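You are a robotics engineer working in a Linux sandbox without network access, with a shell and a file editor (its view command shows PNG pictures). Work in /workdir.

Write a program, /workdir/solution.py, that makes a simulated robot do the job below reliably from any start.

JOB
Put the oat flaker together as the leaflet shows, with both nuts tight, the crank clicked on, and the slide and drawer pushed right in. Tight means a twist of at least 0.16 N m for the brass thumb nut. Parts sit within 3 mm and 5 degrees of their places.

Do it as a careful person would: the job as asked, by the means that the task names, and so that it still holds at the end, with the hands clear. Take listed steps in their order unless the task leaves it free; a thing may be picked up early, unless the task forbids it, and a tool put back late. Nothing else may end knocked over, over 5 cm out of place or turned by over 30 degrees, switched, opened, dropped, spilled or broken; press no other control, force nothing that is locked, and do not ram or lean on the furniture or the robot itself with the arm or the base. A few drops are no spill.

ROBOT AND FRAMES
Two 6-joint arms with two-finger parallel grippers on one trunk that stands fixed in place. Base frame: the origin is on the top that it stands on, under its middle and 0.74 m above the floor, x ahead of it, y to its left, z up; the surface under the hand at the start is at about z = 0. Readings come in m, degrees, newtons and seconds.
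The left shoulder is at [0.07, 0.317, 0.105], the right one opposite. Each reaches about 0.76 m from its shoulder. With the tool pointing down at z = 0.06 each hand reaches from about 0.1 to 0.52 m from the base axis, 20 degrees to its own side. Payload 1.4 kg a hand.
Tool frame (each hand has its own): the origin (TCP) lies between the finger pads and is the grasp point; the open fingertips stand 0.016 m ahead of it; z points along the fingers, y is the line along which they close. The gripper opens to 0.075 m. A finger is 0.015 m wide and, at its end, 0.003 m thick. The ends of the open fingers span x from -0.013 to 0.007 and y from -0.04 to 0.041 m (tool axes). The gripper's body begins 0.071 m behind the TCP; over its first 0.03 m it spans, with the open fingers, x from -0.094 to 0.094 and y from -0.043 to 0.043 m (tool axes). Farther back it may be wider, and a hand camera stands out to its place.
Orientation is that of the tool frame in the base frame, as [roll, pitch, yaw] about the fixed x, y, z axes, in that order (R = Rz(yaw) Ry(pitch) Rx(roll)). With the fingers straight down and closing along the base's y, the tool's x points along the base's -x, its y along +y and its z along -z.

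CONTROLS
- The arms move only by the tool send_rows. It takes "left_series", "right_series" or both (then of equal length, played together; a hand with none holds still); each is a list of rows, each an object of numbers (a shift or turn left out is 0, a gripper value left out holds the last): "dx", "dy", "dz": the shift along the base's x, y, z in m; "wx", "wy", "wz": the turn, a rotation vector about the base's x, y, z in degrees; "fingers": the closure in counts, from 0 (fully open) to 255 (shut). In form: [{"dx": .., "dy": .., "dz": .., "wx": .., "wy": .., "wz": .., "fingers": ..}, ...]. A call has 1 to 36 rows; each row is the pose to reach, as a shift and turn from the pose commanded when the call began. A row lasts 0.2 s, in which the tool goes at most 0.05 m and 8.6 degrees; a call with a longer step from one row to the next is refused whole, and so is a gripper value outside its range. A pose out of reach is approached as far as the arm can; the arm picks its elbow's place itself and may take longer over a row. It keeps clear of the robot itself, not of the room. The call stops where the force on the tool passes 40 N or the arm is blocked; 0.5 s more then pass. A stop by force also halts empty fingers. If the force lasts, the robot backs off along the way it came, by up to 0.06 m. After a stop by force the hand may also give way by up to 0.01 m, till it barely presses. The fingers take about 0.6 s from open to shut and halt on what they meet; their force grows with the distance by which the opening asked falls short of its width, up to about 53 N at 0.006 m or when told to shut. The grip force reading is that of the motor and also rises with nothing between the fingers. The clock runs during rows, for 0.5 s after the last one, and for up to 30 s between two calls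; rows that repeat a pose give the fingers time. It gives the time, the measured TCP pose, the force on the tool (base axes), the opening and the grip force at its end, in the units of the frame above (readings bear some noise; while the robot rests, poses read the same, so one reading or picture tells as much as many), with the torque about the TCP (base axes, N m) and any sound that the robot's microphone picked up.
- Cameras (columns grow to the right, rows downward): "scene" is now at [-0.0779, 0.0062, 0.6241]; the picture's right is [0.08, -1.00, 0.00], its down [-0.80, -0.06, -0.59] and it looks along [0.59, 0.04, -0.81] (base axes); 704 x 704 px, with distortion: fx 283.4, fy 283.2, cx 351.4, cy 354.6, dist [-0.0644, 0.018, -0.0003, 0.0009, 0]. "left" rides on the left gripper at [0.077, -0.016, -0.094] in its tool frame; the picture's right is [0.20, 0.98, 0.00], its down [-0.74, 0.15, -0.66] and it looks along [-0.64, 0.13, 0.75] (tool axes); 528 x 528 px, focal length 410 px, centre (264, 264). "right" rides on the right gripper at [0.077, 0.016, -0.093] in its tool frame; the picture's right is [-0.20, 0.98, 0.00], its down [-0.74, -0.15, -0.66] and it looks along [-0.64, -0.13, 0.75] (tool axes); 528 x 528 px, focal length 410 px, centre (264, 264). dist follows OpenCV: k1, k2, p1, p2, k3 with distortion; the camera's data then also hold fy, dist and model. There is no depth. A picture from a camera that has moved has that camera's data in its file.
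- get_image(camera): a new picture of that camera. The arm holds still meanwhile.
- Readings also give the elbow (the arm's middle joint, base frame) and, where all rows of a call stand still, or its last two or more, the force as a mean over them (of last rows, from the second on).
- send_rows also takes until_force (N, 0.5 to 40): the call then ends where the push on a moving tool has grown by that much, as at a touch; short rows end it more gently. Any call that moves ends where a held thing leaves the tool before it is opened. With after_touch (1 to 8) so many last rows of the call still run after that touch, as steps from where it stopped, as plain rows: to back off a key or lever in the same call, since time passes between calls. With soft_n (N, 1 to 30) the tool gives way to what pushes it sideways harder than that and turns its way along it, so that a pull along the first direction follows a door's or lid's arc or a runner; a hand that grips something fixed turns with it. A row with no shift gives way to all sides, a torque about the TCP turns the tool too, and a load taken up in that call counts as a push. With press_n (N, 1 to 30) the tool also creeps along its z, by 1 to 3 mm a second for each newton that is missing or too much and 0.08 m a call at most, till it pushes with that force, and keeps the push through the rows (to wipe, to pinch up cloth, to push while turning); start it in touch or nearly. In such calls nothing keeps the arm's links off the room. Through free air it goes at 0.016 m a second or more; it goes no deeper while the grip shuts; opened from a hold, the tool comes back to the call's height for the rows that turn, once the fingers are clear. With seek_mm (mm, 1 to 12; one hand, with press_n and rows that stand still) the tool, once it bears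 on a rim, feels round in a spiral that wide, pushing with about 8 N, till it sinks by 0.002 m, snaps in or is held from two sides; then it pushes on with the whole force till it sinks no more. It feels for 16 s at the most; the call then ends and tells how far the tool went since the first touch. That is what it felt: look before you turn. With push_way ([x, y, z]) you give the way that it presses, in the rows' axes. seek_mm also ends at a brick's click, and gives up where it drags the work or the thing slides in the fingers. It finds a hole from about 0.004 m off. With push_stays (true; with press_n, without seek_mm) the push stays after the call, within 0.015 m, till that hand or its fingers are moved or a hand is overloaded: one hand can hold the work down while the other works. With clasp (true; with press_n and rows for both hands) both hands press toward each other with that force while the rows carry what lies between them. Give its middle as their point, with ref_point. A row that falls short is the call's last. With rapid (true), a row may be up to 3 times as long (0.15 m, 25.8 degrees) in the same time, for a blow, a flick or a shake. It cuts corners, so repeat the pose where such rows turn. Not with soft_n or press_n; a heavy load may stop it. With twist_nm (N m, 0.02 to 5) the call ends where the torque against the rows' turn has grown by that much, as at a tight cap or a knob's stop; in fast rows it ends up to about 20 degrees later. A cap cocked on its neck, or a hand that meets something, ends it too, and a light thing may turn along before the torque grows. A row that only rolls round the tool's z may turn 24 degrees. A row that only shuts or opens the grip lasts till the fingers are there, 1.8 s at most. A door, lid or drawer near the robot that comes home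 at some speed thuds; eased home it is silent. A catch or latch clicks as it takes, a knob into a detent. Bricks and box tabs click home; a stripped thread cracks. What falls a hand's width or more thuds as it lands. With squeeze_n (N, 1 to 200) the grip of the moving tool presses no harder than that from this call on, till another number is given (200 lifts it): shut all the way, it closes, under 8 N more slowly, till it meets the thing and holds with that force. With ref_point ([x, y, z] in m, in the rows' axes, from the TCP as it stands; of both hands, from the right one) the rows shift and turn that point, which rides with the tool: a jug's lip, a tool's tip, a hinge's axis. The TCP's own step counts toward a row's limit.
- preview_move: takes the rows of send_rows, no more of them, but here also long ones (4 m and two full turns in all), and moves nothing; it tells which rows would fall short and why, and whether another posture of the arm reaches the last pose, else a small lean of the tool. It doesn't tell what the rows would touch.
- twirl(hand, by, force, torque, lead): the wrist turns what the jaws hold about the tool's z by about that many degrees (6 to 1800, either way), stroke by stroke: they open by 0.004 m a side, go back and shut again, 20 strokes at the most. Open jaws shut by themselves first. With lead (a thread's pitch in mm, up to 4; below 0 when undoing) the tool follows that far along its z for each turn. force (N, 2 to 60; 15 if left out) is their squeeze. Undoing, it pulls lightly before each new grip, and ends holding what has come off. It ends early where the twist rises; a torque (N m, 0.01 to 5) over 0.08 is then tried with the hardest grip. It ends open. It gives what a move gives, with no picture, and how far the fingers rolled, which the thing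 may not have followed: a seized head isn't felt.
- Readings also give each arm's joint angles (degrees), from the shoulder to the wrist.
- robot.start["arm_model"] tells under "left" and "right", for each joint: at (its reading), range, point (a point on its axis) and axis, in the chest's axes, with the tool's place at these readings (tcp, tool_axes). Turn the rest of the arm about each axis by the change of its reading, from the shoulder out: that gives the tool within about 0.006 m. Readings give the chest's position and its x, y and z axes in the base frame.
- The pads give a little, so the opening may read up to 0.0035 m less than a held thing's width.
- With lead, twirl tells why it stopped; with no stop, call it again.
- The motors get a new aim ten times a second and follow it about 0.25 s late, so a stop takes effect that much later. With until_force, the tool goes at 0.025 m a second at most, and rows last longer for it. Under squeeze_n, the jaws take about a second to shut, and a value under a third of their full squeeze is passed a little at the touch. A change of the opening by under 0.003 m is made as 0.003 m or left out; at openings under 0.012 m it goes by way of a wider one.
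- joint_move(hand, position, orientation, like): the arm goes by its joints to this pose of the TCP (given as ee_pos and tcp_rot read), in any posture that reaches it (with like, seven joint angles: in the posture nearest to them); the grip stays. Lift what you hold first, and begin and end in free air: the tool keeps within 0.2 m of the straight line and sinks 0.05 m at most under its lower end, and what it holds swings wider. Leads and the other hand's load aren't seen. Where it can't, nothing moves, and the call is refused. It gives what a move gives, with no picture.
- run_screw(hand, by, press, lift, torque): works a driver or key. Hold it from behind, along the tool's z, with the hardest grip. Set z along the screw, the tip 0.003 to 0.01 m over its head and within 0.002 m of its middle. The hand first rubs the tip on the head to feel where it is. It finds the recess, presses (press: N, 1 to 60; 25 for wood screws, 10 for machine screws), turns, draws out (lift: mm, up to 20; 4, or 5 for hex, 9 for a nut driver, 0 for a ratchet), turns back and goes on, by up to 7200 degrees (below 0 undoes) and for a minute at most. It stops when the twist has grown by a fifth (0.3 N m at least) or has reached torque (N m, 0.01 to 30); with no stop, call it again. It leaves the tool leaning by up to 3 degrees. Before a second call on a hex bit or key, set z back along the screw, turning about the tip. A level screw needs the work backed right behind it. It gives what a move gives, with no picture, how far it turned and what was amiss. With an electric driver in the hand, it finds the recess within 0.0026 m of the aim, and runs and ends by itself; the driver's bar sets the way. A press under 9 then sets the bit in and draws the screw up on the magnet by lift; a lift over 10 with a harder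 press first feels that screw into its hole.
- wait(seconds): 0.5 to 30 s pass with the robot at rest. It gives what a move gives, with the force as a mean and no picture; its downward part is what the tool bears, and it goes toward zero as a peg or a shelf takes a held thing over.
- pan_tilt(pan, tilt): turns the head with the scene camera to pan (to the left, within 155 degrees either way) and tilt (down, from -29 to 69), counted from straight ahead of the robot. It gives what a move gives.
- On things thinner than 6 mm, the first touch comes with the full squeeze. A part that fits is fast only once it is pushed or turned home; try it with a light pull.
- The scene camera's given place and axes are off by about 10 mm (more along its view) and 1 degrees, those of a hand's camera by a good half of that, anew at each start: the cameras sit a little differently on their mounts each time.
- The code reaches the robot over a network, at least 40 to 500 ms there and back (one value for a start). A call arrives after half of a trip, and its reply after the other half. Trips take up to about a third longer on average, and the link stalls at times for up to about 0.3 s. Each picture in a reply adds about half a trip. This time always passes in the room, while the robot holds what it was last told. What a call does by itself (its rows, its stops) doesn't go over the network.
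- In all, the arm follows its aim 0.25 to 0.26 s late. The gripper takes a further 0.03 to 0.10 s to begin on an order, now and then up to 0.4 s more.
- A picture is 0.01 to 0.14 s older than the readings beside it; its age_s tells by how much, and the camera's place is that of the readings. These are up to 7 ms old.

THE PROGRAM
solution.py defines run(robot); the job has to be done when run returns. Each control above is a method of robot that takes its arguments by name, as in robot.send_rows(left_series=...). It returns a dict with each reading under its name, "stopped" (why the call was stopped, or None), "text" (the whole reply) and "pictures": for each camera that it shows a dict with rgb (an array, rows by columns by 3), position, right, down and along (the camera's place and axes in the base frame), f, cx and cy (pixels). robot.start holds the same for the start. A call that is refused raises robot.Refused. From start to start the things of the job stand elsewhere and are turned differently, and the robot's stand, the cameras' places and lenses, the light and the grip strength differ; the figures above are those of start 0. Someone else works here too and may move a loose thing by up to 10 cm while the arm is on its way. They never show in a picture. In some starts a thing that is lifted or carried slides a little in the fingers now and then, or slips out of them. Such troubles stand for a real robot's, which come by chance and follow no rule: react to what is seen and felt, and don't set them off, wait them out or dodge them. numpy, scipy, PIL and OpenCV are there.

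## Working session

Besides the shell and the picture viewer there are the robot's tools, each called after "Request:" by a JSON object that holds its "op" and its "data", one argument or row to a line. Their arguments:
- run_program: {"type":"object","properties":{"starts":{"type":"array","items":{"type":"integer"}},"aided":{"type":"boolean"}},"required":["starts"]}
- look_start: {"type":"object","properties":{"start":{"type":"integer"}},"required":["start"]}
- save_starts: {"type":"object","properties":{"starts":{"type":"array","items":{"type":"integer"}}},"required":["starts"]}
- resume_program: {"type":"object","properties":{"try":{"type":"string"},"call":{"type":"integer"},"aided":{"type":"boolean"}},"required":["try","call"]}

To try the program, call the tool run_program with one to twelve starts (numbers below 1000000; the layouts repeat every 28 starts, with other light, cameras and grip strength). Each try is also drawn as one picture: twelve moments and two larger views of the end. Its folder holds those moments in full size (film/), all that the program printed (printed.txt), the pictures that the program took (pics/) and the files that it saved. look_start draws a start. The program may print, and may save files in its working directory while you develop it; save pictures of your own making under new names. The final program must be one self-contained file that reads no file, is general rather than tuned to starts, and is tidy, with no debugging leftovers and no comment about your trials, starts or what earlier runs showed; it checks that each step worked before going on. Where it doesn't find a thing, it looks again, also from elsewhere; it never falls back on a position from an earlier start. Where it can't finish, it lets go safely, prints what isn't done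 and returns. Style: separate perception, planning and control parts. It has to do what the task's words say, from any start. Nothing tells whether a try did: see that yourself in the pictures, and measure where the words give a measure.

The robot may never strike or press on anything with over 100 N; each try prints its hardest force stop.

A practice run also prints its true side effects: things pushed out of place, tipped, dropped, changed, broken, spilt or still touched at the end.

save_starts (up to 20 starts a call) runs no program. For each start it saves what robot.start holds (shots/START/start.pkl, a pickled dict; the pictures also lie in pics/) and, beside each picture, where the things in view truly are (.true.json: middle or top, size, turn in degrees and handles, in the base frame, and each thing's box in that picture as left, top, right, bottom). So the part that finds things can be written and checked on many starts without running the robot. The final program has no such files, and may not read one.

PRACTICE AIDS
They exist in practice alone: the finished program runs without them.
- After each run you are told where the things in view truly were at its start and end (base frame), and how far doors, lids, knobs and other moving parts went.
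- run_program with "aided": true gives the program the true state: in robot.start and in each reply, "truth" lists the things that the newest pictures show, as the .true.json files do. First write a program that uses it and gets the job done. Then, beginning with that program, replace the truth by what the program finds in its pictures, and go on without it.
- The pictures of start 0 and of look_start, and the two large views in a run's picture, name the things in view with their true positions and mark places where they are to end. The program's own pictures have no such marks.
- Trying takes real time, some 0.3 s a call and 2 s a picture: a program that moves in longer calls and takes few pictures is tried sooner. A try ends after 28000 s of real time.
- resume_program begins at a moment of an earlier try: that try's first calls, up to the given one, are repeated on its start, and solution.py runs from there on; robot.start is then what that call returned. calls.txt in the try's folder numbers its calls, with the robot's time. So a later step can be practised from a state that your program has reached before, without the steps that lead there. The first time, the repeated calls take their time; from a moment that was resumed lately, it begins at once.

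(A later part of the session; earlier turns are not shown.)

```bash
cd /workdir; cat src/g_perception.py src/g_survey.py
```

```text
# =====================================================================================
# Perception: where the things and the hands are
# =====================================================================================

HAND_SPREADS = np.array([0.002, 0.002, 0.002, 0.4, 0.4, 0.4])
ON_TABLE = np.array([0.01, 0.01, 0.0001, 0.05, 0.05, 10])
AS_GRASPED = np.array([0.0005, 0.0001, 0.0005, 0.12, 0.15, 0.12])
IN_HAND = np.array([0.004, 0.0005, 0.004, 0.7, 6, 0.7])
ANYHOW = np.array([0.004, 0.004, 0.004, 5, 5, 5])


def hiding_shapes(world, picture, thing):
    """The other things, in the camera's frame, that may stand in front of a thing."""
    back = inverse(picture.pose)
    target = apply(back, thing.middle)
    found = []
    for other in world.things:
        middle = apply(back, other.middle)
        along = np.clip(middle @ target / (target @ target), 0, 1)
        if other is not thing and not other.shape.clear and other.kind.name != "obstacle" \
                and norm(middle - along * target) < other.shape.radius + along * thing.shape.radius:
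            found.append((other.shape, back @ other.pose, 0.0))
    return found


class Adjustment:
    """Fits things, and the hands that carry them and the cameras, to pictures taken at rest.

    free maps each thing that may be out of place to its spreads: in the base's axes, or in the tool's
    if it is held.  The anchors are taken as they are.  The search for the things begins at the given steps.
    """

    def __init__(self, world, pictures, free, anchors=(), reaches=(16, 6, 4, 3, 2, 2), steps=0.0, hands=HAND_SPREADS):
        self.free, self.things = list(free), list(free) + list(anchors)
        carriers = [picture.arm for picture in pictures] + [thing.holder for thing in free]
        self.arms = [arm for arm in world.arms if arm in carriers]
        self.tools = {arm: displaced(arm.pose, -arm.correction) for arm in self.arms}
        self.before = {thing: (thing.grip if thing.holder else thing.place, thing.middle) for thing in free}
        pairs = [(picture, thing, hiding_shapes(world, picture, thing)) for thing in self.things for picture in pictures]

        def layout(x):
            self._unpack(x)
            eyes = {p: inverse(self.hands[p.arm] @ p.arm.camera if p.arm else p.pose) for p in pictures}
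            return [(p, thing.shape, eyes[p] @ self.poses.get(thing, thing.place), others) for p, thing, others in pairs]

        start = np.concatenate([arm.correction for arm in self.arms] + [np.zeros(6 * len(free)) + steps])
        self.fit = Fit(layout, np.concatenate([hands] * len(self.arms) + list(free.values())), start, reaches)
        counts = np.reshape(self.fit.counts, (len(self.things), -1))
        supports = np.reshape(self.fit.supports, counts.shape)
        self.count = dict(zip(self.things, counts.sum(1)))
        self.support = dict(zip(self.things, (supports * counts).sum(1) / np.maximum(counts.sum(1), 1e-6)))

    def _unpack(self, x):
        steps = x.reshape(-1, 6)
        self.corrections = dict(zip(self.arms, steps))
        self.hands = {arm: displaced(self.tools[arm], step) for arm, step in self.corrections.items()}
        self.poses, self.grips = {}, {}
        for thing, step in zip(self.free, steps[len(self.arms):]):
            T, middle = self.before[thing]
            if thing.holder:
                self.grips[thing] = displaced(np.eye(4), step) @ T
                self.poses[thing] = self.hands[thing.holder] @ self.grips[thing]
            else:
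                self.poses[thing] = displaced(pose(middle), step) @ pose(-middle) @ T

    def merit(self, thing):
        """How many more of a thing's edge points were found than chance would give."""
        return (self.support[thing] - 0.25) * self.count[thing]

    def rank(self, thing):
        """A thing's support, marked down where little of it shows."""
        return self.support[thing] * self.count[thing] / (self.count[thing] + 40)

    def moved(self, thing):
        return apply(self.poses[thing], thing.shape.middle) - self.before[thing][1]

    def accept(self):
        for arm, step in self.corrections.items():
            arm.correction = step.copy()
        for thing in self.free:
            if thing.holder:
                thing.grip = self.grips[thing]
            else:
                thing.place = self.poses[thing]
        return self


def align(world, picture, *anchors):
    """Fixes where a hand is from its picture of things whose places are known, the largest of them first."""
    arm, base = picture.arm, anchors[0]
    fits = [Adjustment(world, [picture], {}, anchors, (20, 8, 4, 3, 2, 2))]
    if fits[0].support[base] < 0.55:
        steps = np.random.default_rng(0).normal(0, [0.002] * 3 + [1] * 3, (40, 6))
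        guesses = [inverse(displaced(arm.pose, step) @ arm.camera) @ base.pose for step in steps]
        for _, T in slide_search(picture, base.shape, guesses, 24, 6, hiding_shapes(world, picture, base), 3):
            arm.correction = difference(fits[0].tools[arm], base.pose @ inverse(arm.camera @ T))
            fits.append(Adjustment(world, [picture], {}, anchors, (8, 6, 4, 3, 2, 2)))
    best = max(fits, key=lambda fit: fit.merit(base)).accept()
    picture.pose = arm.pose @ arm.camera
    if best.support[base] < 0.6 or len(anchors) > 1: show(best, "align")  #D


def spun(thing, yaw, offset=(0, 0, 0)):
    """A thing's pose after a turn about the upright through its middle, and a shift."""
    return pose(thing.middle + offset) @ turn(Z, yaw) @ pose(-thing.middle) @ thing.place


def table_guesses(world, picture, thing, yaws, reach, keep=4):
    """Poses on the table, within the reach of where a thing is believed to lie, that suit the picture."""
    eye, back, height = picture.pose[:3, 3], inverse(picture.pose), thing.middle[2]
    distance = norm(thing.middle - eye)
    away = unit((thing.middle - eye) * [1, 1, 0])
    step = 4 * distance ** 2 / (picture.f * thing.shape.radius)
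    steps = np.arange(-(reach // step), reach // step + 1) * step
    guesses = [back @ spun(thing, yaw, away * d) for yaw in yaws for d in steps]
    window = min(reach * picture.f / distance + 8, 150)
    found = []
    for _, T in slide_search(picture, thing.shape, guesses, window, 5, hiding_shapes(world, picture, thing), 4 * keep):
        T = picture.pose @ T
        ray = apply(T, thing.shape.middle) - eye
        spot = eye + ray * (height - eye[2]) / min(ray[2], -1e-3)
        place = spun(thing, yaw_of(T @ inverse(thing.place)), spot - thing.middle)
        new = all(norm(difference(place, other) * [1, 1, 1, 0, 0, 0.0004]) > 0.003 for other in found)
        if new and not world.taken(spot, thing):
            found.append(place)
    return found[:keep]


def find_on_table(world, picture, thing, reach, most=180):
    """The best fit of a thing on the table, near where it is believed to lie and turned by so much at the most; or None."""
    believed, middle, guesses, trials = thing.place, thing.middle, [], []
    for thing.place in [thing.kind.at(middle, 0, lying) for lying in thing.kind.lying] if thing.tumbled else [believed]:
        guesses += table_guesses(world, picture, thing, thing.kind.yaws(thing.place, min(7.5, most), most), reach)
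    for thing.place in guesses:
        trials.append(Adjustment(world, [picture], {thing: ON_TABLE}, reaches=(12, 9, 6, 4, 3, 2, 2)))
    thing.place = believed
    return max(trials, key=lambda trial: trial.rank(thing), default=None)


def find_again(world, picture, thing):
    """The best fit of a thing on the table whose pose is known to within some millimetres."""
    fits = [Adjustment(world, [picture], {thing: ON_TABLE / 4}, reaches=(24, 10, 5, 3, 2, 2)),
            find_on_table(world, picture, thing, 0.01, 5)]
    return max(filter(None, fits), key=lambda fit: fit.rank(thing) - 8 * norm(fit.moved(thing)))


def slips(picture, thing, spreads):
    """Steps by which a held thing may have drooped under its weight, or slid as its hand's picture suggests."""
    camera, middle = thing.holder.camera, apply(thing.grip, thing.shape.middle)
    droop = np.r_[0, 0, 0, 100 * np.cross(middle, -thing.holder.pose[2, :3])]
    steps = np.random.default_rng(0).normal(0, spreads, (250, 6))
    guesses = [inverse(camera) @ displaced(np.eye(4), step) @ thing.grip for step in steps]
    slid = [camera @ T @ inverse(thing.grip) for _, T in slide_search(picture, thing.shape, guesses, 14, 6, keep=3)]
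    return [droop * part for part in (0.5, 1, 1.5) if norm(droop) > 2] + [difference(np.eye(4), T) for T in slid]


def find_in_hand(world, pictures, thing, anchors=()):
    """Fits a held thing, which stays as it was grasped unless the pictures clearly show otherwise."""
    thing.grip = thing.grasped
    spreads = IN_HAND + 40 * abs(apply(thing.grip, thing.shape.middle)[1]) * np.r_[0, 0, 0, 1, 0, 1]
    unmoved = Adjustment(world, pictures, {thing: AS_GRASPED}, anchors)
    fits = [Adjustment(world, pictures, {thing: spreads}, anchors, (24, 12, 8, 6, 4, 3, 2, 2))]
    if max(unmoved.support[thing], fits[0].support[thing]) < 0.6:
        fits += [Adjustment(world, pictures, {thing: spreads}, anchors, (12, 8, 6, 4, 3, 2, 2), step)
                 for step in slips(pictures[0], thing, spreads)]
    moved = max(fits, key=lambda fit: fit.merit(thing))
    if moved.merit(thing) < unmoved.merit(thing) + 0.1 * unmoved.count[thing]:
        return unmoved.accept()
    thing.grasped = moved.grips[thing]
    return moved.accept()


def find_in_seat(world, pictures, thing, seat):
    """The best fit of a part that was let go somewhere on the way into its seat."""
    believed, trials = thing.place, []
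    for thing.place in seat.guesses(believed):
        trials.append(Adjustment(world, pictures, {thing: ANYHOW / 4}, [seat.base], (10, 6, 4, 3, 2, 2)))
        if trials[-1].support[thing] > 0.72:
            break
    thing.place = believed
    return max(trials, key=lambda trial: trial.merit(thing))


def slot_darkness(world, picture, hopper, end):
    """How much darker than the wall above and below it is where the slot would be at one end; None if hidden."""
    points = np.array([((HOPPER_FRONT + 0.1) * end, y, np.mean(MOUTH) + dz) for dz in np.arange(-9, 10) for y in range(-20, 21, 4)]) * MM
    T = inverse(picture.pose) @ hopper.pose
    seen = apply(T, points)
    pixels = picture.project(seen)
    shown = picture.inside(pixels) & (-end * T[:3, 0] @ unit(seen[0]) > 0.3)
    for shape, place, grow in picture.blockers + hiding_shapes(world, picture, hopper) + [(hopper.shape, T, 0.0)]:
        shown &= ~shape.hides(inverse(place)[:3, 3], apply(inverse(place), seen), grow)
    columns = shown.reshape(19, -1).all(0)
    if columns.sum() < 4:
        return None
    profile = np.median(picture.sample(pixels).mean(2).reshape(19, -1)[:, columns], axis=1)
    return 1 - profile[6:13].min() / min(profile[:3].mean(), profile[-3:].mean())


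def find_anyhow(picture, shape, T, spreads, window, count=60):
    """The best fit of a shape that is about at T in the camera's frame: its support and its pose."""
    random = np.random.default_rng(0)
    guesses = [nudged(T, random.normal(0, spreads) * (k > 0), shape.middle) for k in range(count)]
    best = (0.0, T)
    for _, guess in slide_search(picture, shape, guesses, window, 6, keep=4):
        fit = Fit(lambda x: [(picture, shape, nudged(guess, x, shape.middle), ())], spreads, reaches=(8, 6, 4, 3, 2, 2))
        best = max(best, (fit.supports[0], fit.items[0][2]), key=lambda pair: pair[0])
        if best[0] > 0.7:
            break
    return best


def camera_on_hand(arm, picture):
    """Where the camera sits on the hand, found from the outline of the fingers; and how well that fits."""
    picture.blockers = []
    outline, T = outline_shape(arm.opening / MM), inverse(arm.nominal_camera)
    spreads = np.array([0.004, 0.004, 0.008, 0.5, 0.5, 0.5])
    guesses = [pose(step) @ T for step in np.random.default_rng(0).normal(0, 1.3 * spreads[:3], (300, 3))]
    fits = [Fit(lambda x: [(picture, outline, displaced(np.eye(4), x) @ T, ())], spreads,
                np.r_[(guess @ inverse(T))[:3, 3], 0, 0, 0], (12, 8, 5, 3, 2))
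            for _, guess in slide_search(picture, outline, guesses, 8, 6)]
    best = max(fits, key=lambda fit: fit.supports[0])
    return best.supports[0], inverse(best.items[0][2])


class Calibration:
    """Finds the frame's place and the errors of both arms from sightings of the frame."""

    NOISE = np.array([0.0005] * 3 + [0.12] * 3)
    FRAME_SPREADS = np.array([0.03, 0.03, 3.0])

    def __init__(self, world):
        self.world, self.first_guess = world, world.frame.place
        self.sightings = {arm: [] for arm in world.arms}
        self.x = np.zeros(3 + 2 * len(Kinematics.ERROR_SPREADS))

    def add(self, arm, frame_in_camera):
        self.sightings[arm].append((arm.joints, inverse(arm.camera @ frame_in_camera)))
        self.x = least_squares(self._misfit, self.x, loss="soft_l1", f_scale=2.0, max_nfev=8).x
        self.world.frame.place, models = self._models(self.x)
        for each, model in zip(self.world.arms, models):
            each.kin = model

    def _models(self, x):
        dx, dy, yaw = x[:3] * self.FRAME_SPREADS
        errors = Kinematics.USUAL_ERRORS + x[3:].reshape(2, -1) * Kinematics.ERROR_SPREADS
        return (shift(dx, dy) @ self.first_guess @ turn(Z, yaw),
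                [Kinematics(arm.nominal.description, e) for arm, e in zip(self.world.arms, errors)])

    def _misfit(self, x):
        frame, models = self._models(x)
        rows = [x]
        for arm, model in zip(self.world.arms, models):
            if self.sightings[arm]:
                joints, tools = map(np.array, zip(*self.sightings[arm]))
                expected, seen = model.chain(joints)[0], frame @ tools
                turned = Rotation.from_matrix(seen[:, :3, :3] @ expected[:, :3, :3].transpose(0, 2, 1))
                miss = np.c_[seen[:, :3, 3] - expected[:, :3, 3], turned.as_rotvec(degrees=True)]
                rows.append((miss / self.NOISE).ravel())
        return np.concatenate(rows)


class Cameras:
    """Takes the pictures, and tells each one where it was taken from and which hands are in the way."""

    def __init__(self, robot, world):
        self.robot, self.world = robot, world
        self.head_error = np.eye(4)

    def of_head(self, pan=0):
        self.robot.pan_tilt(pan=pan, tilt=54)
        picture = Picture(self.robot.get_image(camera="scene")["pictures"]["scene"])
        picture.pose = picture.pose @ self.head_error
        return self._with_hands(picture)

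    def align_head(self, picture):
        """Learns from the frame how the head's camera sits, and puts right what was placed by its picture."""
        frame, spreads = self.world.frame, np.array([0.002, 0.002, 0.004, 0.25, 0.25, 0.25])
        believed = inverse(picture.pose) @ frame.place
        support, seen = find_anyhow(picture, FRAME, believed, 2 * spreads, 25, 10)
        if support < 0.5:
            return
        fit = Fit(lambda x: [(picture, FRAME, displaced(np.eye(4), x) @ believed, ())], spreads,
                  difference(np.eye(4), seen @ inverse(believed)))
        self.head_error = inverse(displaced(np.eye(4), fit.x))
        back, picture.pose = inverse(picture.pose), picture.pose @ self.head_error
        for thing in self.world.things:
            if thing.kind.name in KINDS and thing is not frame:
                spot = picture.on_table(picture.project(apply(back, thing.middle)), thing.middle[2])
                thing.place = spun(thing, yaw_of(picture.pose @ back), spot - thing.middle)

    def of_hand(self, arm):
        picture = Picture(self.robot.get_image(camera=arm.side)["pictures"][arm.side])
        arm.read_pose = picture.pose @ inverse(arm.nominal_camera)
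        picture.arm, picture.pose = arm, arm.pose @ arm.camera
        return self._with_hands(picture)

    def _with_hands(self, picture):
        picture.blockers = [(hand_shape(int(round(arm.opening / MM))), inverse(picture.pose) @ arm.pose,
                             0.001 if arm is picture.arm else 0.002) for arm in self.world.arms]
        return picture
# =====================================================================================
# Perception: taking stock of the table
# =====================================================================================


def disc(radius):
    return cv2.getStructuringElement(cv2.MORPH_ELLIPSE, (2 * radius + 1,) * 2)


def best_apart(rated, kind, count):
    """The best of some pairs of a score and a pose, leaving out those that are much the same."""
    chosen = []
    for _, place in sorted(rated, key=lambda pair: -pair[0]):
        if len(chosen) < count and all(norm(apply(place - other, kind.shape.middle)) > 0.15 * kind.shape.radius
                                       or np.abs(place - other)[:3, :3].max() > 0.1 for other in chosen):
            chosen.append(place)
    return chosen


class Stocktaking:
    """Explains what stands out from the table in one picture, thing by thing.

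    Its map is 1 where something is still unexplained, -1 on the bare table and 0 where nothing can be told,
    as beyond the table's far edge.
    """

    def __init__(self, world, picture):
        self.world, self.picture, self.back = world, picture, inverse(picture.pose)
        bare = (picture.tints[..., 0] > 0.72) & (np.abs(picture.tints[..., 1]) < 0.12)
        self.map = np.where(bare, -1, 1).astype(np.float32)
        spots = picture.on_table(np.dstack(np.meshgrid(*[np.arange(picture.size)] * 2)))
        if world.table is None:
            world.table = self._table_edges(bare, spots)
        self.beyond = (spots[..., 0] > world.table[1, 0]).astype(np.float32)
        self.map[((spots[..., :2] < world.table[0]) | (spots[..., :2] > world.table[1])).any(-1)] = 0
        for shape, T, _ in picture.blockers:
            self._cross_out(shape, T, 0.003)
        for arm in world.arms:
            self._cross_out(arm_shape(arm), self.back, 0.0)
        for thing in world.things:
            if thing.shape.depth(apply(inverse(thing.pose), picture.pose[None, :3, 3]))[0] > 0.02:
                self._cross_out(thing.shape, self.back @ thing.pose, 0.004)

    @staticmethod
    def _table_edges(bare, spots):
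        within = bare & (np.abs(spots[..., 0] - 0.5) < 0.45) & (np.abs(spots[..., 1]) < 1)
        labels = ndimage.label(cv2.morphologyEx(within.astype(np.uint8), cv2.MORPH_OPEN, disc(3)))[0]
        points = spots[labels == np.argmax(np.bincount(labels[labels > 0]))]
        return np.percentile(points[:, :2], [0.2, 99.8], axis=0) + [[0, 0.03], [-0.02, -0.03]]

    def _cross_out(self, shape, T, margin):
        pixels = margin * self.picture.f / max(apply(T, shape.middle)[2], 0.1)
        self.map[cv2.dilate(self.picture.outline(shape, T), disc(int(pixels + 1))) > 0] = 0

    def _seeds(self, kind, lying, count):
        """Spots on the table where there is a patch of about the right size."""
        step = max(0.004, kind.shape.radius / 4)
        xs, ys = (np.arange(low, high, step) for low, high in self.world.table.T)
        spots = np.array([(x, y, min(apply(lying, kind.shape.middle)[2], 0.065)) for x in xs for y in ys])
        points = apply(self.back, spots)
        keep = (points[:, 2] > 0.05) & self.picture.inside(self.picture.project(points))
        spots, points = spots[keep], points[keep]
        pixels, radii = self.picture.project(points), kind.shape.radius * self.picture.f / points[:, 2:]
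        sums = cv2.integral(np.maximum(self.map, 0))

        def mean(part):
            (a, b), (c, d) = (np.clip(pixels + sign * part * radii + 1, 0, self.picture.size).astype(int).T for sign in BOTH)
            return (sums[b, a] - sums[b, c] - sums[d, a] + sums[d, c]) / np.maximum((a - c) * (b - d), 1)

        merit, chosen = mean(0.5) - 1.3 * mean(1.6) + 0.5 * mean(1.0), []
        while len(chosen) < count and len(merit) and merit.max() > 0.03:
            chosen.append(spots[np.argmax(merit)])
            merit[np.linalg.norm(spots - chosen[-1], axis=1) < kind.shape.radius] = 0
        return chosen

    def _slide(self, shape, place, window):
        """Slides a shape's outline over the map; gives the best contrast and the pose that has it."""
        T = self.back @ place
        pixels, middle = self.picture.project(apply(T, shape.corners)), apply(place, shape.middle)
        extent = np.ptp(pixels, axis=0).max()
        scale = 1 + int(extent // 60)
        reach = int(window * extent / scale)
        corner = np.floor(pixels.min(0)) - 4 * scale
        width, height = (np.ptp(pixels, axis=0) / scale).astype(int) + 10
        inside = self.picture.outline(shape, T, np.zeros((height, width), np.uint8), corner, scale)
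        around = cv2.dilate(inside, disc(3)) - inside
        inside, around = ((mask / max(2 * mask.sum(), 1)).astype(np.float32) for mask in (inside, around))
        warp = np.c_[scale * np.eye(2), corner - reach * scale + (scale - 1) / 2]

        def overlap(image, kernel):
            patch = cv2.warpAffine(image, warp, (width + 2 * reach, height + 2 * reach),
                                   flags=cv2.INTER_LINEAR | cv2.WARP_INVERSE_MAP)
            return cv2.matchTemplate(patch, kernel, cv2.TM_CCORR)

        tall = overlap(self.beyond, inside) if middle[2] > 0.03 else 0
        _, contrast, _, best = cv2.minMaxLoc(overlap(self.map, inside - around) + tall)
        pixel = self.picture.project(apply(self.back, middle)) + scale * (np.array(best) - reach)
        return contrast, pose(self.picture.on_table(pixel, middle[2]) - middle) @ place

    def _fitted(self, kind, place):
        """The pose that the picture's edges make of a guess, and how well they bear it out."""
        thing = Thing(kind, place)
        pixels = kind.shape.radius * self.picture.f / apply(self.back, thing.middle)[2]
        reaches = (20, 8) * int(pixels > 60) + (8,) * int(pixels > 25) + (5, 3, 2, 2)
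        fit = Adjustment(self.world, [self.picture], {thing: ON_TABLE * (1 + (pixels > 60))}, hands=HAND_SPREADS / 100,
                         reaches=reaches)
        return fit.poses[thing], fit.support[thing]

    def _score(self, kind, place, support):
        outline = self.picture.outline(kind.shape, self.back @ place) > 0
        fresh = outline & (self.map > 0)
        if fresh.sum() < 0.15 * outline.sum() or not fresh.any():
            return 0.0
        odd = 0.0 if kind.tint is None else max(0.0, norm(self.picture.tints[fresh].mean(0) - kind.tint) - 0.15)
        return self._slide(kind.shape, place, 0)[0] + 0.7 * support - odd

    def candidates(self, kind, poses):
        """Fitted poses, each with its support, for a kind of thing that lies in one of these ways."""
        found = []
        for lying in poses:
            for spot in self._seeds(kind, lying, 6 + kind.count):
                yaws = kind.yaws(lying, 15, 180 if self.world.frame else kind.facing)
                trials = [self._slide(kind.shape, kind.at(spot, yaw, lying), 0.3) for yaw in yaws]
                found += sorted(trials, key=lambda pair: -pair[0])[:3]
        found = [self._slide(kind.shape, place, 0.1) for place in best_apart(found, kind, 24)]
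        return [self._fitted(kind, place) for place in best_apart(found, kind, 4 + 4 * kind.count)]

    def find(self, kinds, tumbled=False, least=0.7):
        """Lets the missing kinds compete for what is unexplained, and adds the winners to the world."""
        entries = [[np.inf, kind, *found] for kind in filter(self.world.missing, kinds)
                   for found in self.candidates(kind, kind.lying if tumbled else kind.lying[:1])]
        while entries:
            entry = max(entries, key=lambda each: each[0])
            bound, kind, place, support = entry
            entry[0] = self._score(kind, place, support) if self.world.missing(kind) else 0.0
            if entry[0] < least:
                entries = [each for each in entries if each is not entry]
            elif entry[0] >= bound:
                log('found', kind.name, round(entry[0], 2), apply(place, kind.shape.middle) * 1e3) if self.world.frame or entry[0] < 1 else 0  #D
                self.world.add(kind.name, place).tumbled = tumbled
                self._cross_out(kind.shape, self.back @ place, 0.004)

    def find_all(self):
        """The first stocktaking: everything lies as it was set out, the rollers and guards on their stands."""
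        for least in (1.1, 1.0, 0.85, 0.7):
            self.find(SET_OUT, least=least)


def arm_shape(arm):
    """A rough hull of an arm's links, in the base frame."""
    joints = [arm.kin.mount[:3, 3], *arm.kin.chain(arm.joints)[1][0]]
    ball = np.vstack([sign * np.eye(3) for sign in BOTH] + [np.array(list(itertools.product(BOTH, repeat=3))) * 0.58]) * 0.042
    return Shape([Solid(np.vstack([a + ball, b + ball]) / MM, 0) for a, b in zip(joints, joints[1:])])
```

```bash
cd /workdir; cat dev/harness.py dev/feas.py dev/ed.py dev/off.py dev/lg.sh; cat dev/full.py
```

```text
"""development only: loads src, logs, checkpoints, overlays"""
import os
os.environ['OMP_NUM_THREADS']=os.environ['OPENBLAS_NUM_THREADS']='1'
import glob, pickle, time, sys, json, traceback, io
for _f in sorted(glob.glob('/workdir/src/*.py')): exec(compile(open(_f).read(),_f,'exec'))
cv2.setNumThreads(1)
np.set_printoptions(precision=2,suppress=True,linewidth=170)
_log=open('log.txt','a',buffering=1); T0=time.time(); U=np.array([1e3,1e3,1e3,1,1,1])
class Spy:
    def __init__(s,robot,n=0): s._r=robot; s.start=robot.start; s.n=n; s.Refused=robot.Refused; s.t=0; s.last_truth=[]; s.keep(robot.start)
    def keep(s,r):
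        s.t=r.get('t',s.t)
        if r.get('truth'): s.last_truth=r['truth']
    def __getattr__(s,name):
        f=getattr(s._r,name)
        def g(**k):
            r=f(**k); s.n+=1; s.keep(r); s.last=r
            extra={a:b for a,b in k.items() if 'series' not in a and a!='camera'}
            if r.get('stopped') or 'out of reach' in r.get('text','') or 'sound' in r.get('text','').lower() or VERBOSE and extra: log('  call',name,extra,'stopped:',r.get('stopped'),'|',' / '.join(l for l in r['text'].split('\n') if not l.startswith(('left_','right_','chest','head','t:','truth','left joints','right joints')))[:500])
            odd={a:b for a,b in r.items() if not a.startswith(('left_','right_','chest','head pan','truth','left joints','right joints')) and a not in ('t','text','pictures','stopped','taken','stops so far') and not a.startswith('stopped in') and 'out of reach' not in a}
            if odd: log('  ODD',name,str(odd)[:300])
            return r
        return g
SPY=None; VERBOSE=False
def log(*a):
    print('[%d %.0fs r%.0f c%.0f]'%(SPY.n,SPY.t,time.time()-T0,time.process_time()) if SPY else '',*a,file=_log)
def overlay(items,size=None,gamma=0.75):
    pic=items[0][0]; pts=[pic.project(apply(T,sh.points[visible_edges(pic,sh,T,o)])) for _,sh,T,o in items]
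    k=1.5; box=np.array([0,0,pic.size])
    if size and len(pts[0]):
        lo,hi=pts[0].min(0),pts[0].max(0); w=max((hi-lo).max()*1.5+30,160); box=np.array([*((lo+hi)/2-w/2),w]); k=size/w
    n=size or int(box[2]*k); M=np.array([[k,0,-box[0]*k],[0,k,-box[1]*k]])
    im=(255*(np.clip(cv2.warpAffine(pic.rgb,M,(n,n),flags=cv2.INTER_CUBIC),0,255)/255)**gamma).astype(np.uint8)
    for P,c in zip(pts,[(0,255,0),(0,255,255),(255,255,0),(255,0,255)]*9):
        for p in (P-box[:2])*k: cv2.circle(im,(int(p[0]*8),int(p[1]*8)),6,c,-1,cv2.LINE_AA,3)
    return im[::-1,::-1].copy() if pic.size==528 else im
def show(adj,name,size=None):
    items=adj.fit.items
    for i,pic in enumerate(dict.fromkeys(it[0] for it in items)):
        cv2.imwrite('o%04d_%s%s.jpg'%(SPY.n,name.replace(' ','_'),'_b'*i),overlay([it for it in items if it[0] is pic],size)[...,::-1])
    log('  fit',name,' '.join('%s %.2f/%d'%(t.kind.name,adj.support[t],adj.count[t]) for t in adj.things),'x',(adj.fit.x.reshape(-1,6)*U).round(1).tolist())
class _P(pickle.Pickler):
    def persistent_id(s,o):
        if isinstance(o,Spy): return ('robot',)
        if isinstance(o,Kind) and KINDS.get(o.name) is o: return ('kind',o.name)
        if isinstance(o,Shape):
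            for k in KINDS.values():
                if k.shape is o: return ('shape',k.name)
        if isinstance(o,type(log)) and globals().get(o.__name__) is o: return ('class',o.__name__)
        if isinstance(o,type) and globals().get(o.__name__) is o and o.__module__ not in sys.builtin_module_names and o.__name__ in OWN: return ('class',o.__name__)
class _U(pickle.Unpickler):
    def persistent_load(s,p): return {'robot':lambda:SPY,'kind':lambda:KINDS[p[1]],'shape':lambda:KINDS[p[1]].shape,'class':lambda:globals()[p[1]]}[p[0]]()
import re
OWN={'DevJob'}|{m for _f in glob.glob('/workdir/src/*.py') for m in re.findall(r'^class (\w+)',open(_f).read(),re.M)}
def checkpoint(job,name=''):
    with open('ck%04d.pkl'%SPY.n,'wb') as f: _P(f).dump(job)
    log('CHECKPOINT',name)
def restore(path,cls=None):
    SPY.n=int(path[-8:-4]); job=_U(open(path,'rb')).load()
    if cls: job.__class__=cls
    for a in job.arms: a.__dict__.setdefault('refused',[])
    return job
def keep(pic,name):
    if pic is not None: cv2.imwrite('o%04d_%s.jpg'%(SPY.n,name),(255*(pic.rgb[::-1,::-1,::-1]/255)**.7).astype(np.uint8),[1,97])
def start_number(): return int(re.findall(r'start(\d+)',os.getcwd())[0])
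def spy(robot):
    global SPY; SPY=Spy(robot); return SPY
NAMES={'bronze bush':'bush','long roller':'long roller','short roller':'short roller','clear guard':'guard','bearing clamp':'clamp','oat hopper':'hopper','feed slide':'slide','hopper lid':'lid','flake drawer':'drawer','brass thumb nut':'nut','flaker crank':'crank'}
def truth_in_frame(job,name):
    F=inverse(job.world.frame.place)
    return [((apply(F,t['centre'])*1e3).round(1).tolist(),round(t['yaw']),t['tilt']) for t in getattr(SPY,'last_truth',[]) if NAMES.get(t['name'])==name]
class DevJob(Job):
    until=None
    def survey(s):
        if s.world.frame is None:
            Job.survey(s); log('frame',s.world.frame.place[:2,3]*1e3,yaw_of(s.world.frame.place)); checkpoint(s,'calibrated')
    def persist(s,step):
        if step.done: return
        if step.title==s.until: raise SystemError('stop')
        Job.persist(s,step); checkpoint(s,step.title)
def go(s):
    try: s.run()
    except Exception: log(traceback.format_exc())
"""feas.py steps [starts]: plans every move offline from the true layout"""
import os; os.chdir('/tmp')
exec(open('/workdir/dev/harness.py').read())
class R: pass
flat=lambda x,y,a: shift(x,y)@turn(Z,a)
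FR=pickle.load(open('/workdir/dev/frames.pkl','rb'))
def layout(st):
    f=f'/workdir/dev/cache/lay{st}.pkl'; rb=R(); rb.start=pickle.load(open(f'/workdir/shots/{st}/start.pkl','rb')); s=Handling(rb); w=s.world
    if not os.path.exists(f):
        Stocktaking(w,s.cameras._with_hands(Picture(rb.start['pictures']['scene']))).find_all(); L=[(t.kind.name,t.place) for t in w.things if t.kind.name in ('leaflet','bowl')]
        seen=[]
        for j in glob.glob(f'/workdir/shots/{st}/pics/*.true.json'):
            seen+=[t for t in json.load(open(j))['things'] if t['name'] in NAMES and not any(t['centre']==u['centre'] for u in seen)]
        for t in seen:
            k=KINDS[NAMES[t['name']]]; yaw=t['yaw']+90 if 'roller' not in k.name and k.name!='crank' else wrap(t['yaw'],180) if 'roller' in k.name else wrap(t['yaw'],90)
            T=k.at(np.array(t['centre']),yaw,k.lying[0]); T[2,3]+=t['centre'][2]-apply(T,k.shape.middle)[2]; L.append((k.name,T))
            for stand,mem in STANDS.items():
                if k.name==mem[0][0] and stand not in dict(L):
                    o=[u for u in seen if NAMES[u['name']]==mem[1][0] and u is not t]
                    if o: L.append((stand,flat(*(np.add(t['centre'],o[0]['centre'])/2)[:2],yaw)))
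        os.makedirs('/workdir/dev/cache',exist_ok=True); pickle.dump(L,open(f,'wb')); return layout(st)
    for n,T in pickle.load(open(f,'rb')): w.add(n,T)
    w.frame=w.add('frame',flat(*FR[st][:2,3],yaw_of(FR[st]))); w.things.append(obstacle(shift(.74),(40,100),(-900,900),(0,900)))
    for a,sg in zip(s.arms,BOTH): a.read_pose=a.nominal.tool_pose(np.array(ASIDE)*[sg,1,1,1,1,1]); a.aim=a.joints
    return s
if __name__=='__main__':
  sel=sys.argv[1].split(','); V=len(sys.argv)>2
  for st in map(int,sys.argv[2].split(',')) if V else range(28):
    s=layout(st); w=s.world; out=[]; t0=time.time()
    for step in leaflet():
        name,seats=step.name,step.seats(w)
        th=min(w.loose(name),key=lambda t:norm(t.middle-w.frame.middle)) if w.loose(name) else None
        if sel==['all'] or name.split()[-1] in sel:
            ms=plan_moves(w,th,seats) if th else None
            out.append(name[:2]+':'+('?' if th is None else 'XX' if ms is None else ''.join(m.arm.side[0] for m in ms)))
            if V and ms: print('  ',name,[(m.arm.side,m.grasp,((m.source.place@th.kind.grasps[m.grasp])[:3,2]).round(1).tolist(),((m.target.place@th.kind.grasps[m.grasp])[:3,2]).round(1).tolist()) for m in ms])
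        th=th or w.add(name,seats[0].home); th.place,th.fitted=seats[0].home,True
    print(st,'y%+.2f'%w.frame.place[1,3],' '.join(out),'%.0fs'%(time.time()-t0),flush=True)
def sub(f,a,b):
    f='/workdir/src/'+[x for x in __import__('os').listdir('/workdir/src') if x.startswith(f)][0]
    s=open(f).read(); assert s.count(a)==1,(f,a,s.count(a)); open(f,'w').write(s.replace(a,b))
def span(f,a,b,new):
    """replace from a up to (not including) b; b=None: to the end"""
    f='/workdir/src/'+[x for x in __import__('os').listdir('/workdir/src') if x.startswith(f)][0]
    s=open(f).read(); assert s.count(a)==1,(f,a,s.count(a)); i=s.index(a); j=len(s) if b is None else s.index(b,i+1); open(f,'w').write(s[:i]+new+s[j:])
"""exec this for offline work with checkpoints: s=load('037_start24',111)"""
import os; os.chdir('/tmp')
exec(open('/workdir/dev/harness.py').read())
class _R:
    Refused=KeyError
    def __init__(s,n): s.start=pickle.load(open(f'/workdir/shots/{n%28}/start.pkl','rb'))
def load(run,n):
    spy(_R(int(run.split('start')[1]))); return restore(f'/workdir/runs/{run}/ck{n:04d}.pkl')
def listing(s):
    for t in s.world.things:
        if t.kind.name!='obstacle': print(t.kind.name,(t.middle*1e3).round(),round(yaw_of(t.place)),'F'*t.fitted,end='; ')
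    print()
#!/bin/bash
# lg.sh run-glob [regex] [width] [from-call] [to-call]: compact log
g=$1; [[ $g == *start* ]] || g="$g*"
for d in /workdir/runs/$g/; do echo "== $(basename $d)"; sed -E -e 's/ x \[\[.*//' -e 's/ r[0-9]+ c[0-9]+\]/]/' -e 's/array\(//g' -e 's/\]\)/]/g' -e 's/ +/ /g' -e 's/([0-9]\.[0-9])[0-9]{3,}/\1/g' $d/log.txt | grep -v ' sag ' | awk -v a=${4:-0} -v b=${5:-99999} '{ if ($0 ~ /^\[[0-9]+ /) n=substr($1,2)+0; if (n>=a && n<=b) print }' | grep -E "${2:-.}" | cut -c1-${3:-170}; done
exec(open('/workdir/dev/harness.py').read())
def run(robot):
    go(DevJob(spy(robot)))
    import resource; log('mem',resource.getrusage(resource.RUSAGE_SELF).ru_maxrss//1024)
```

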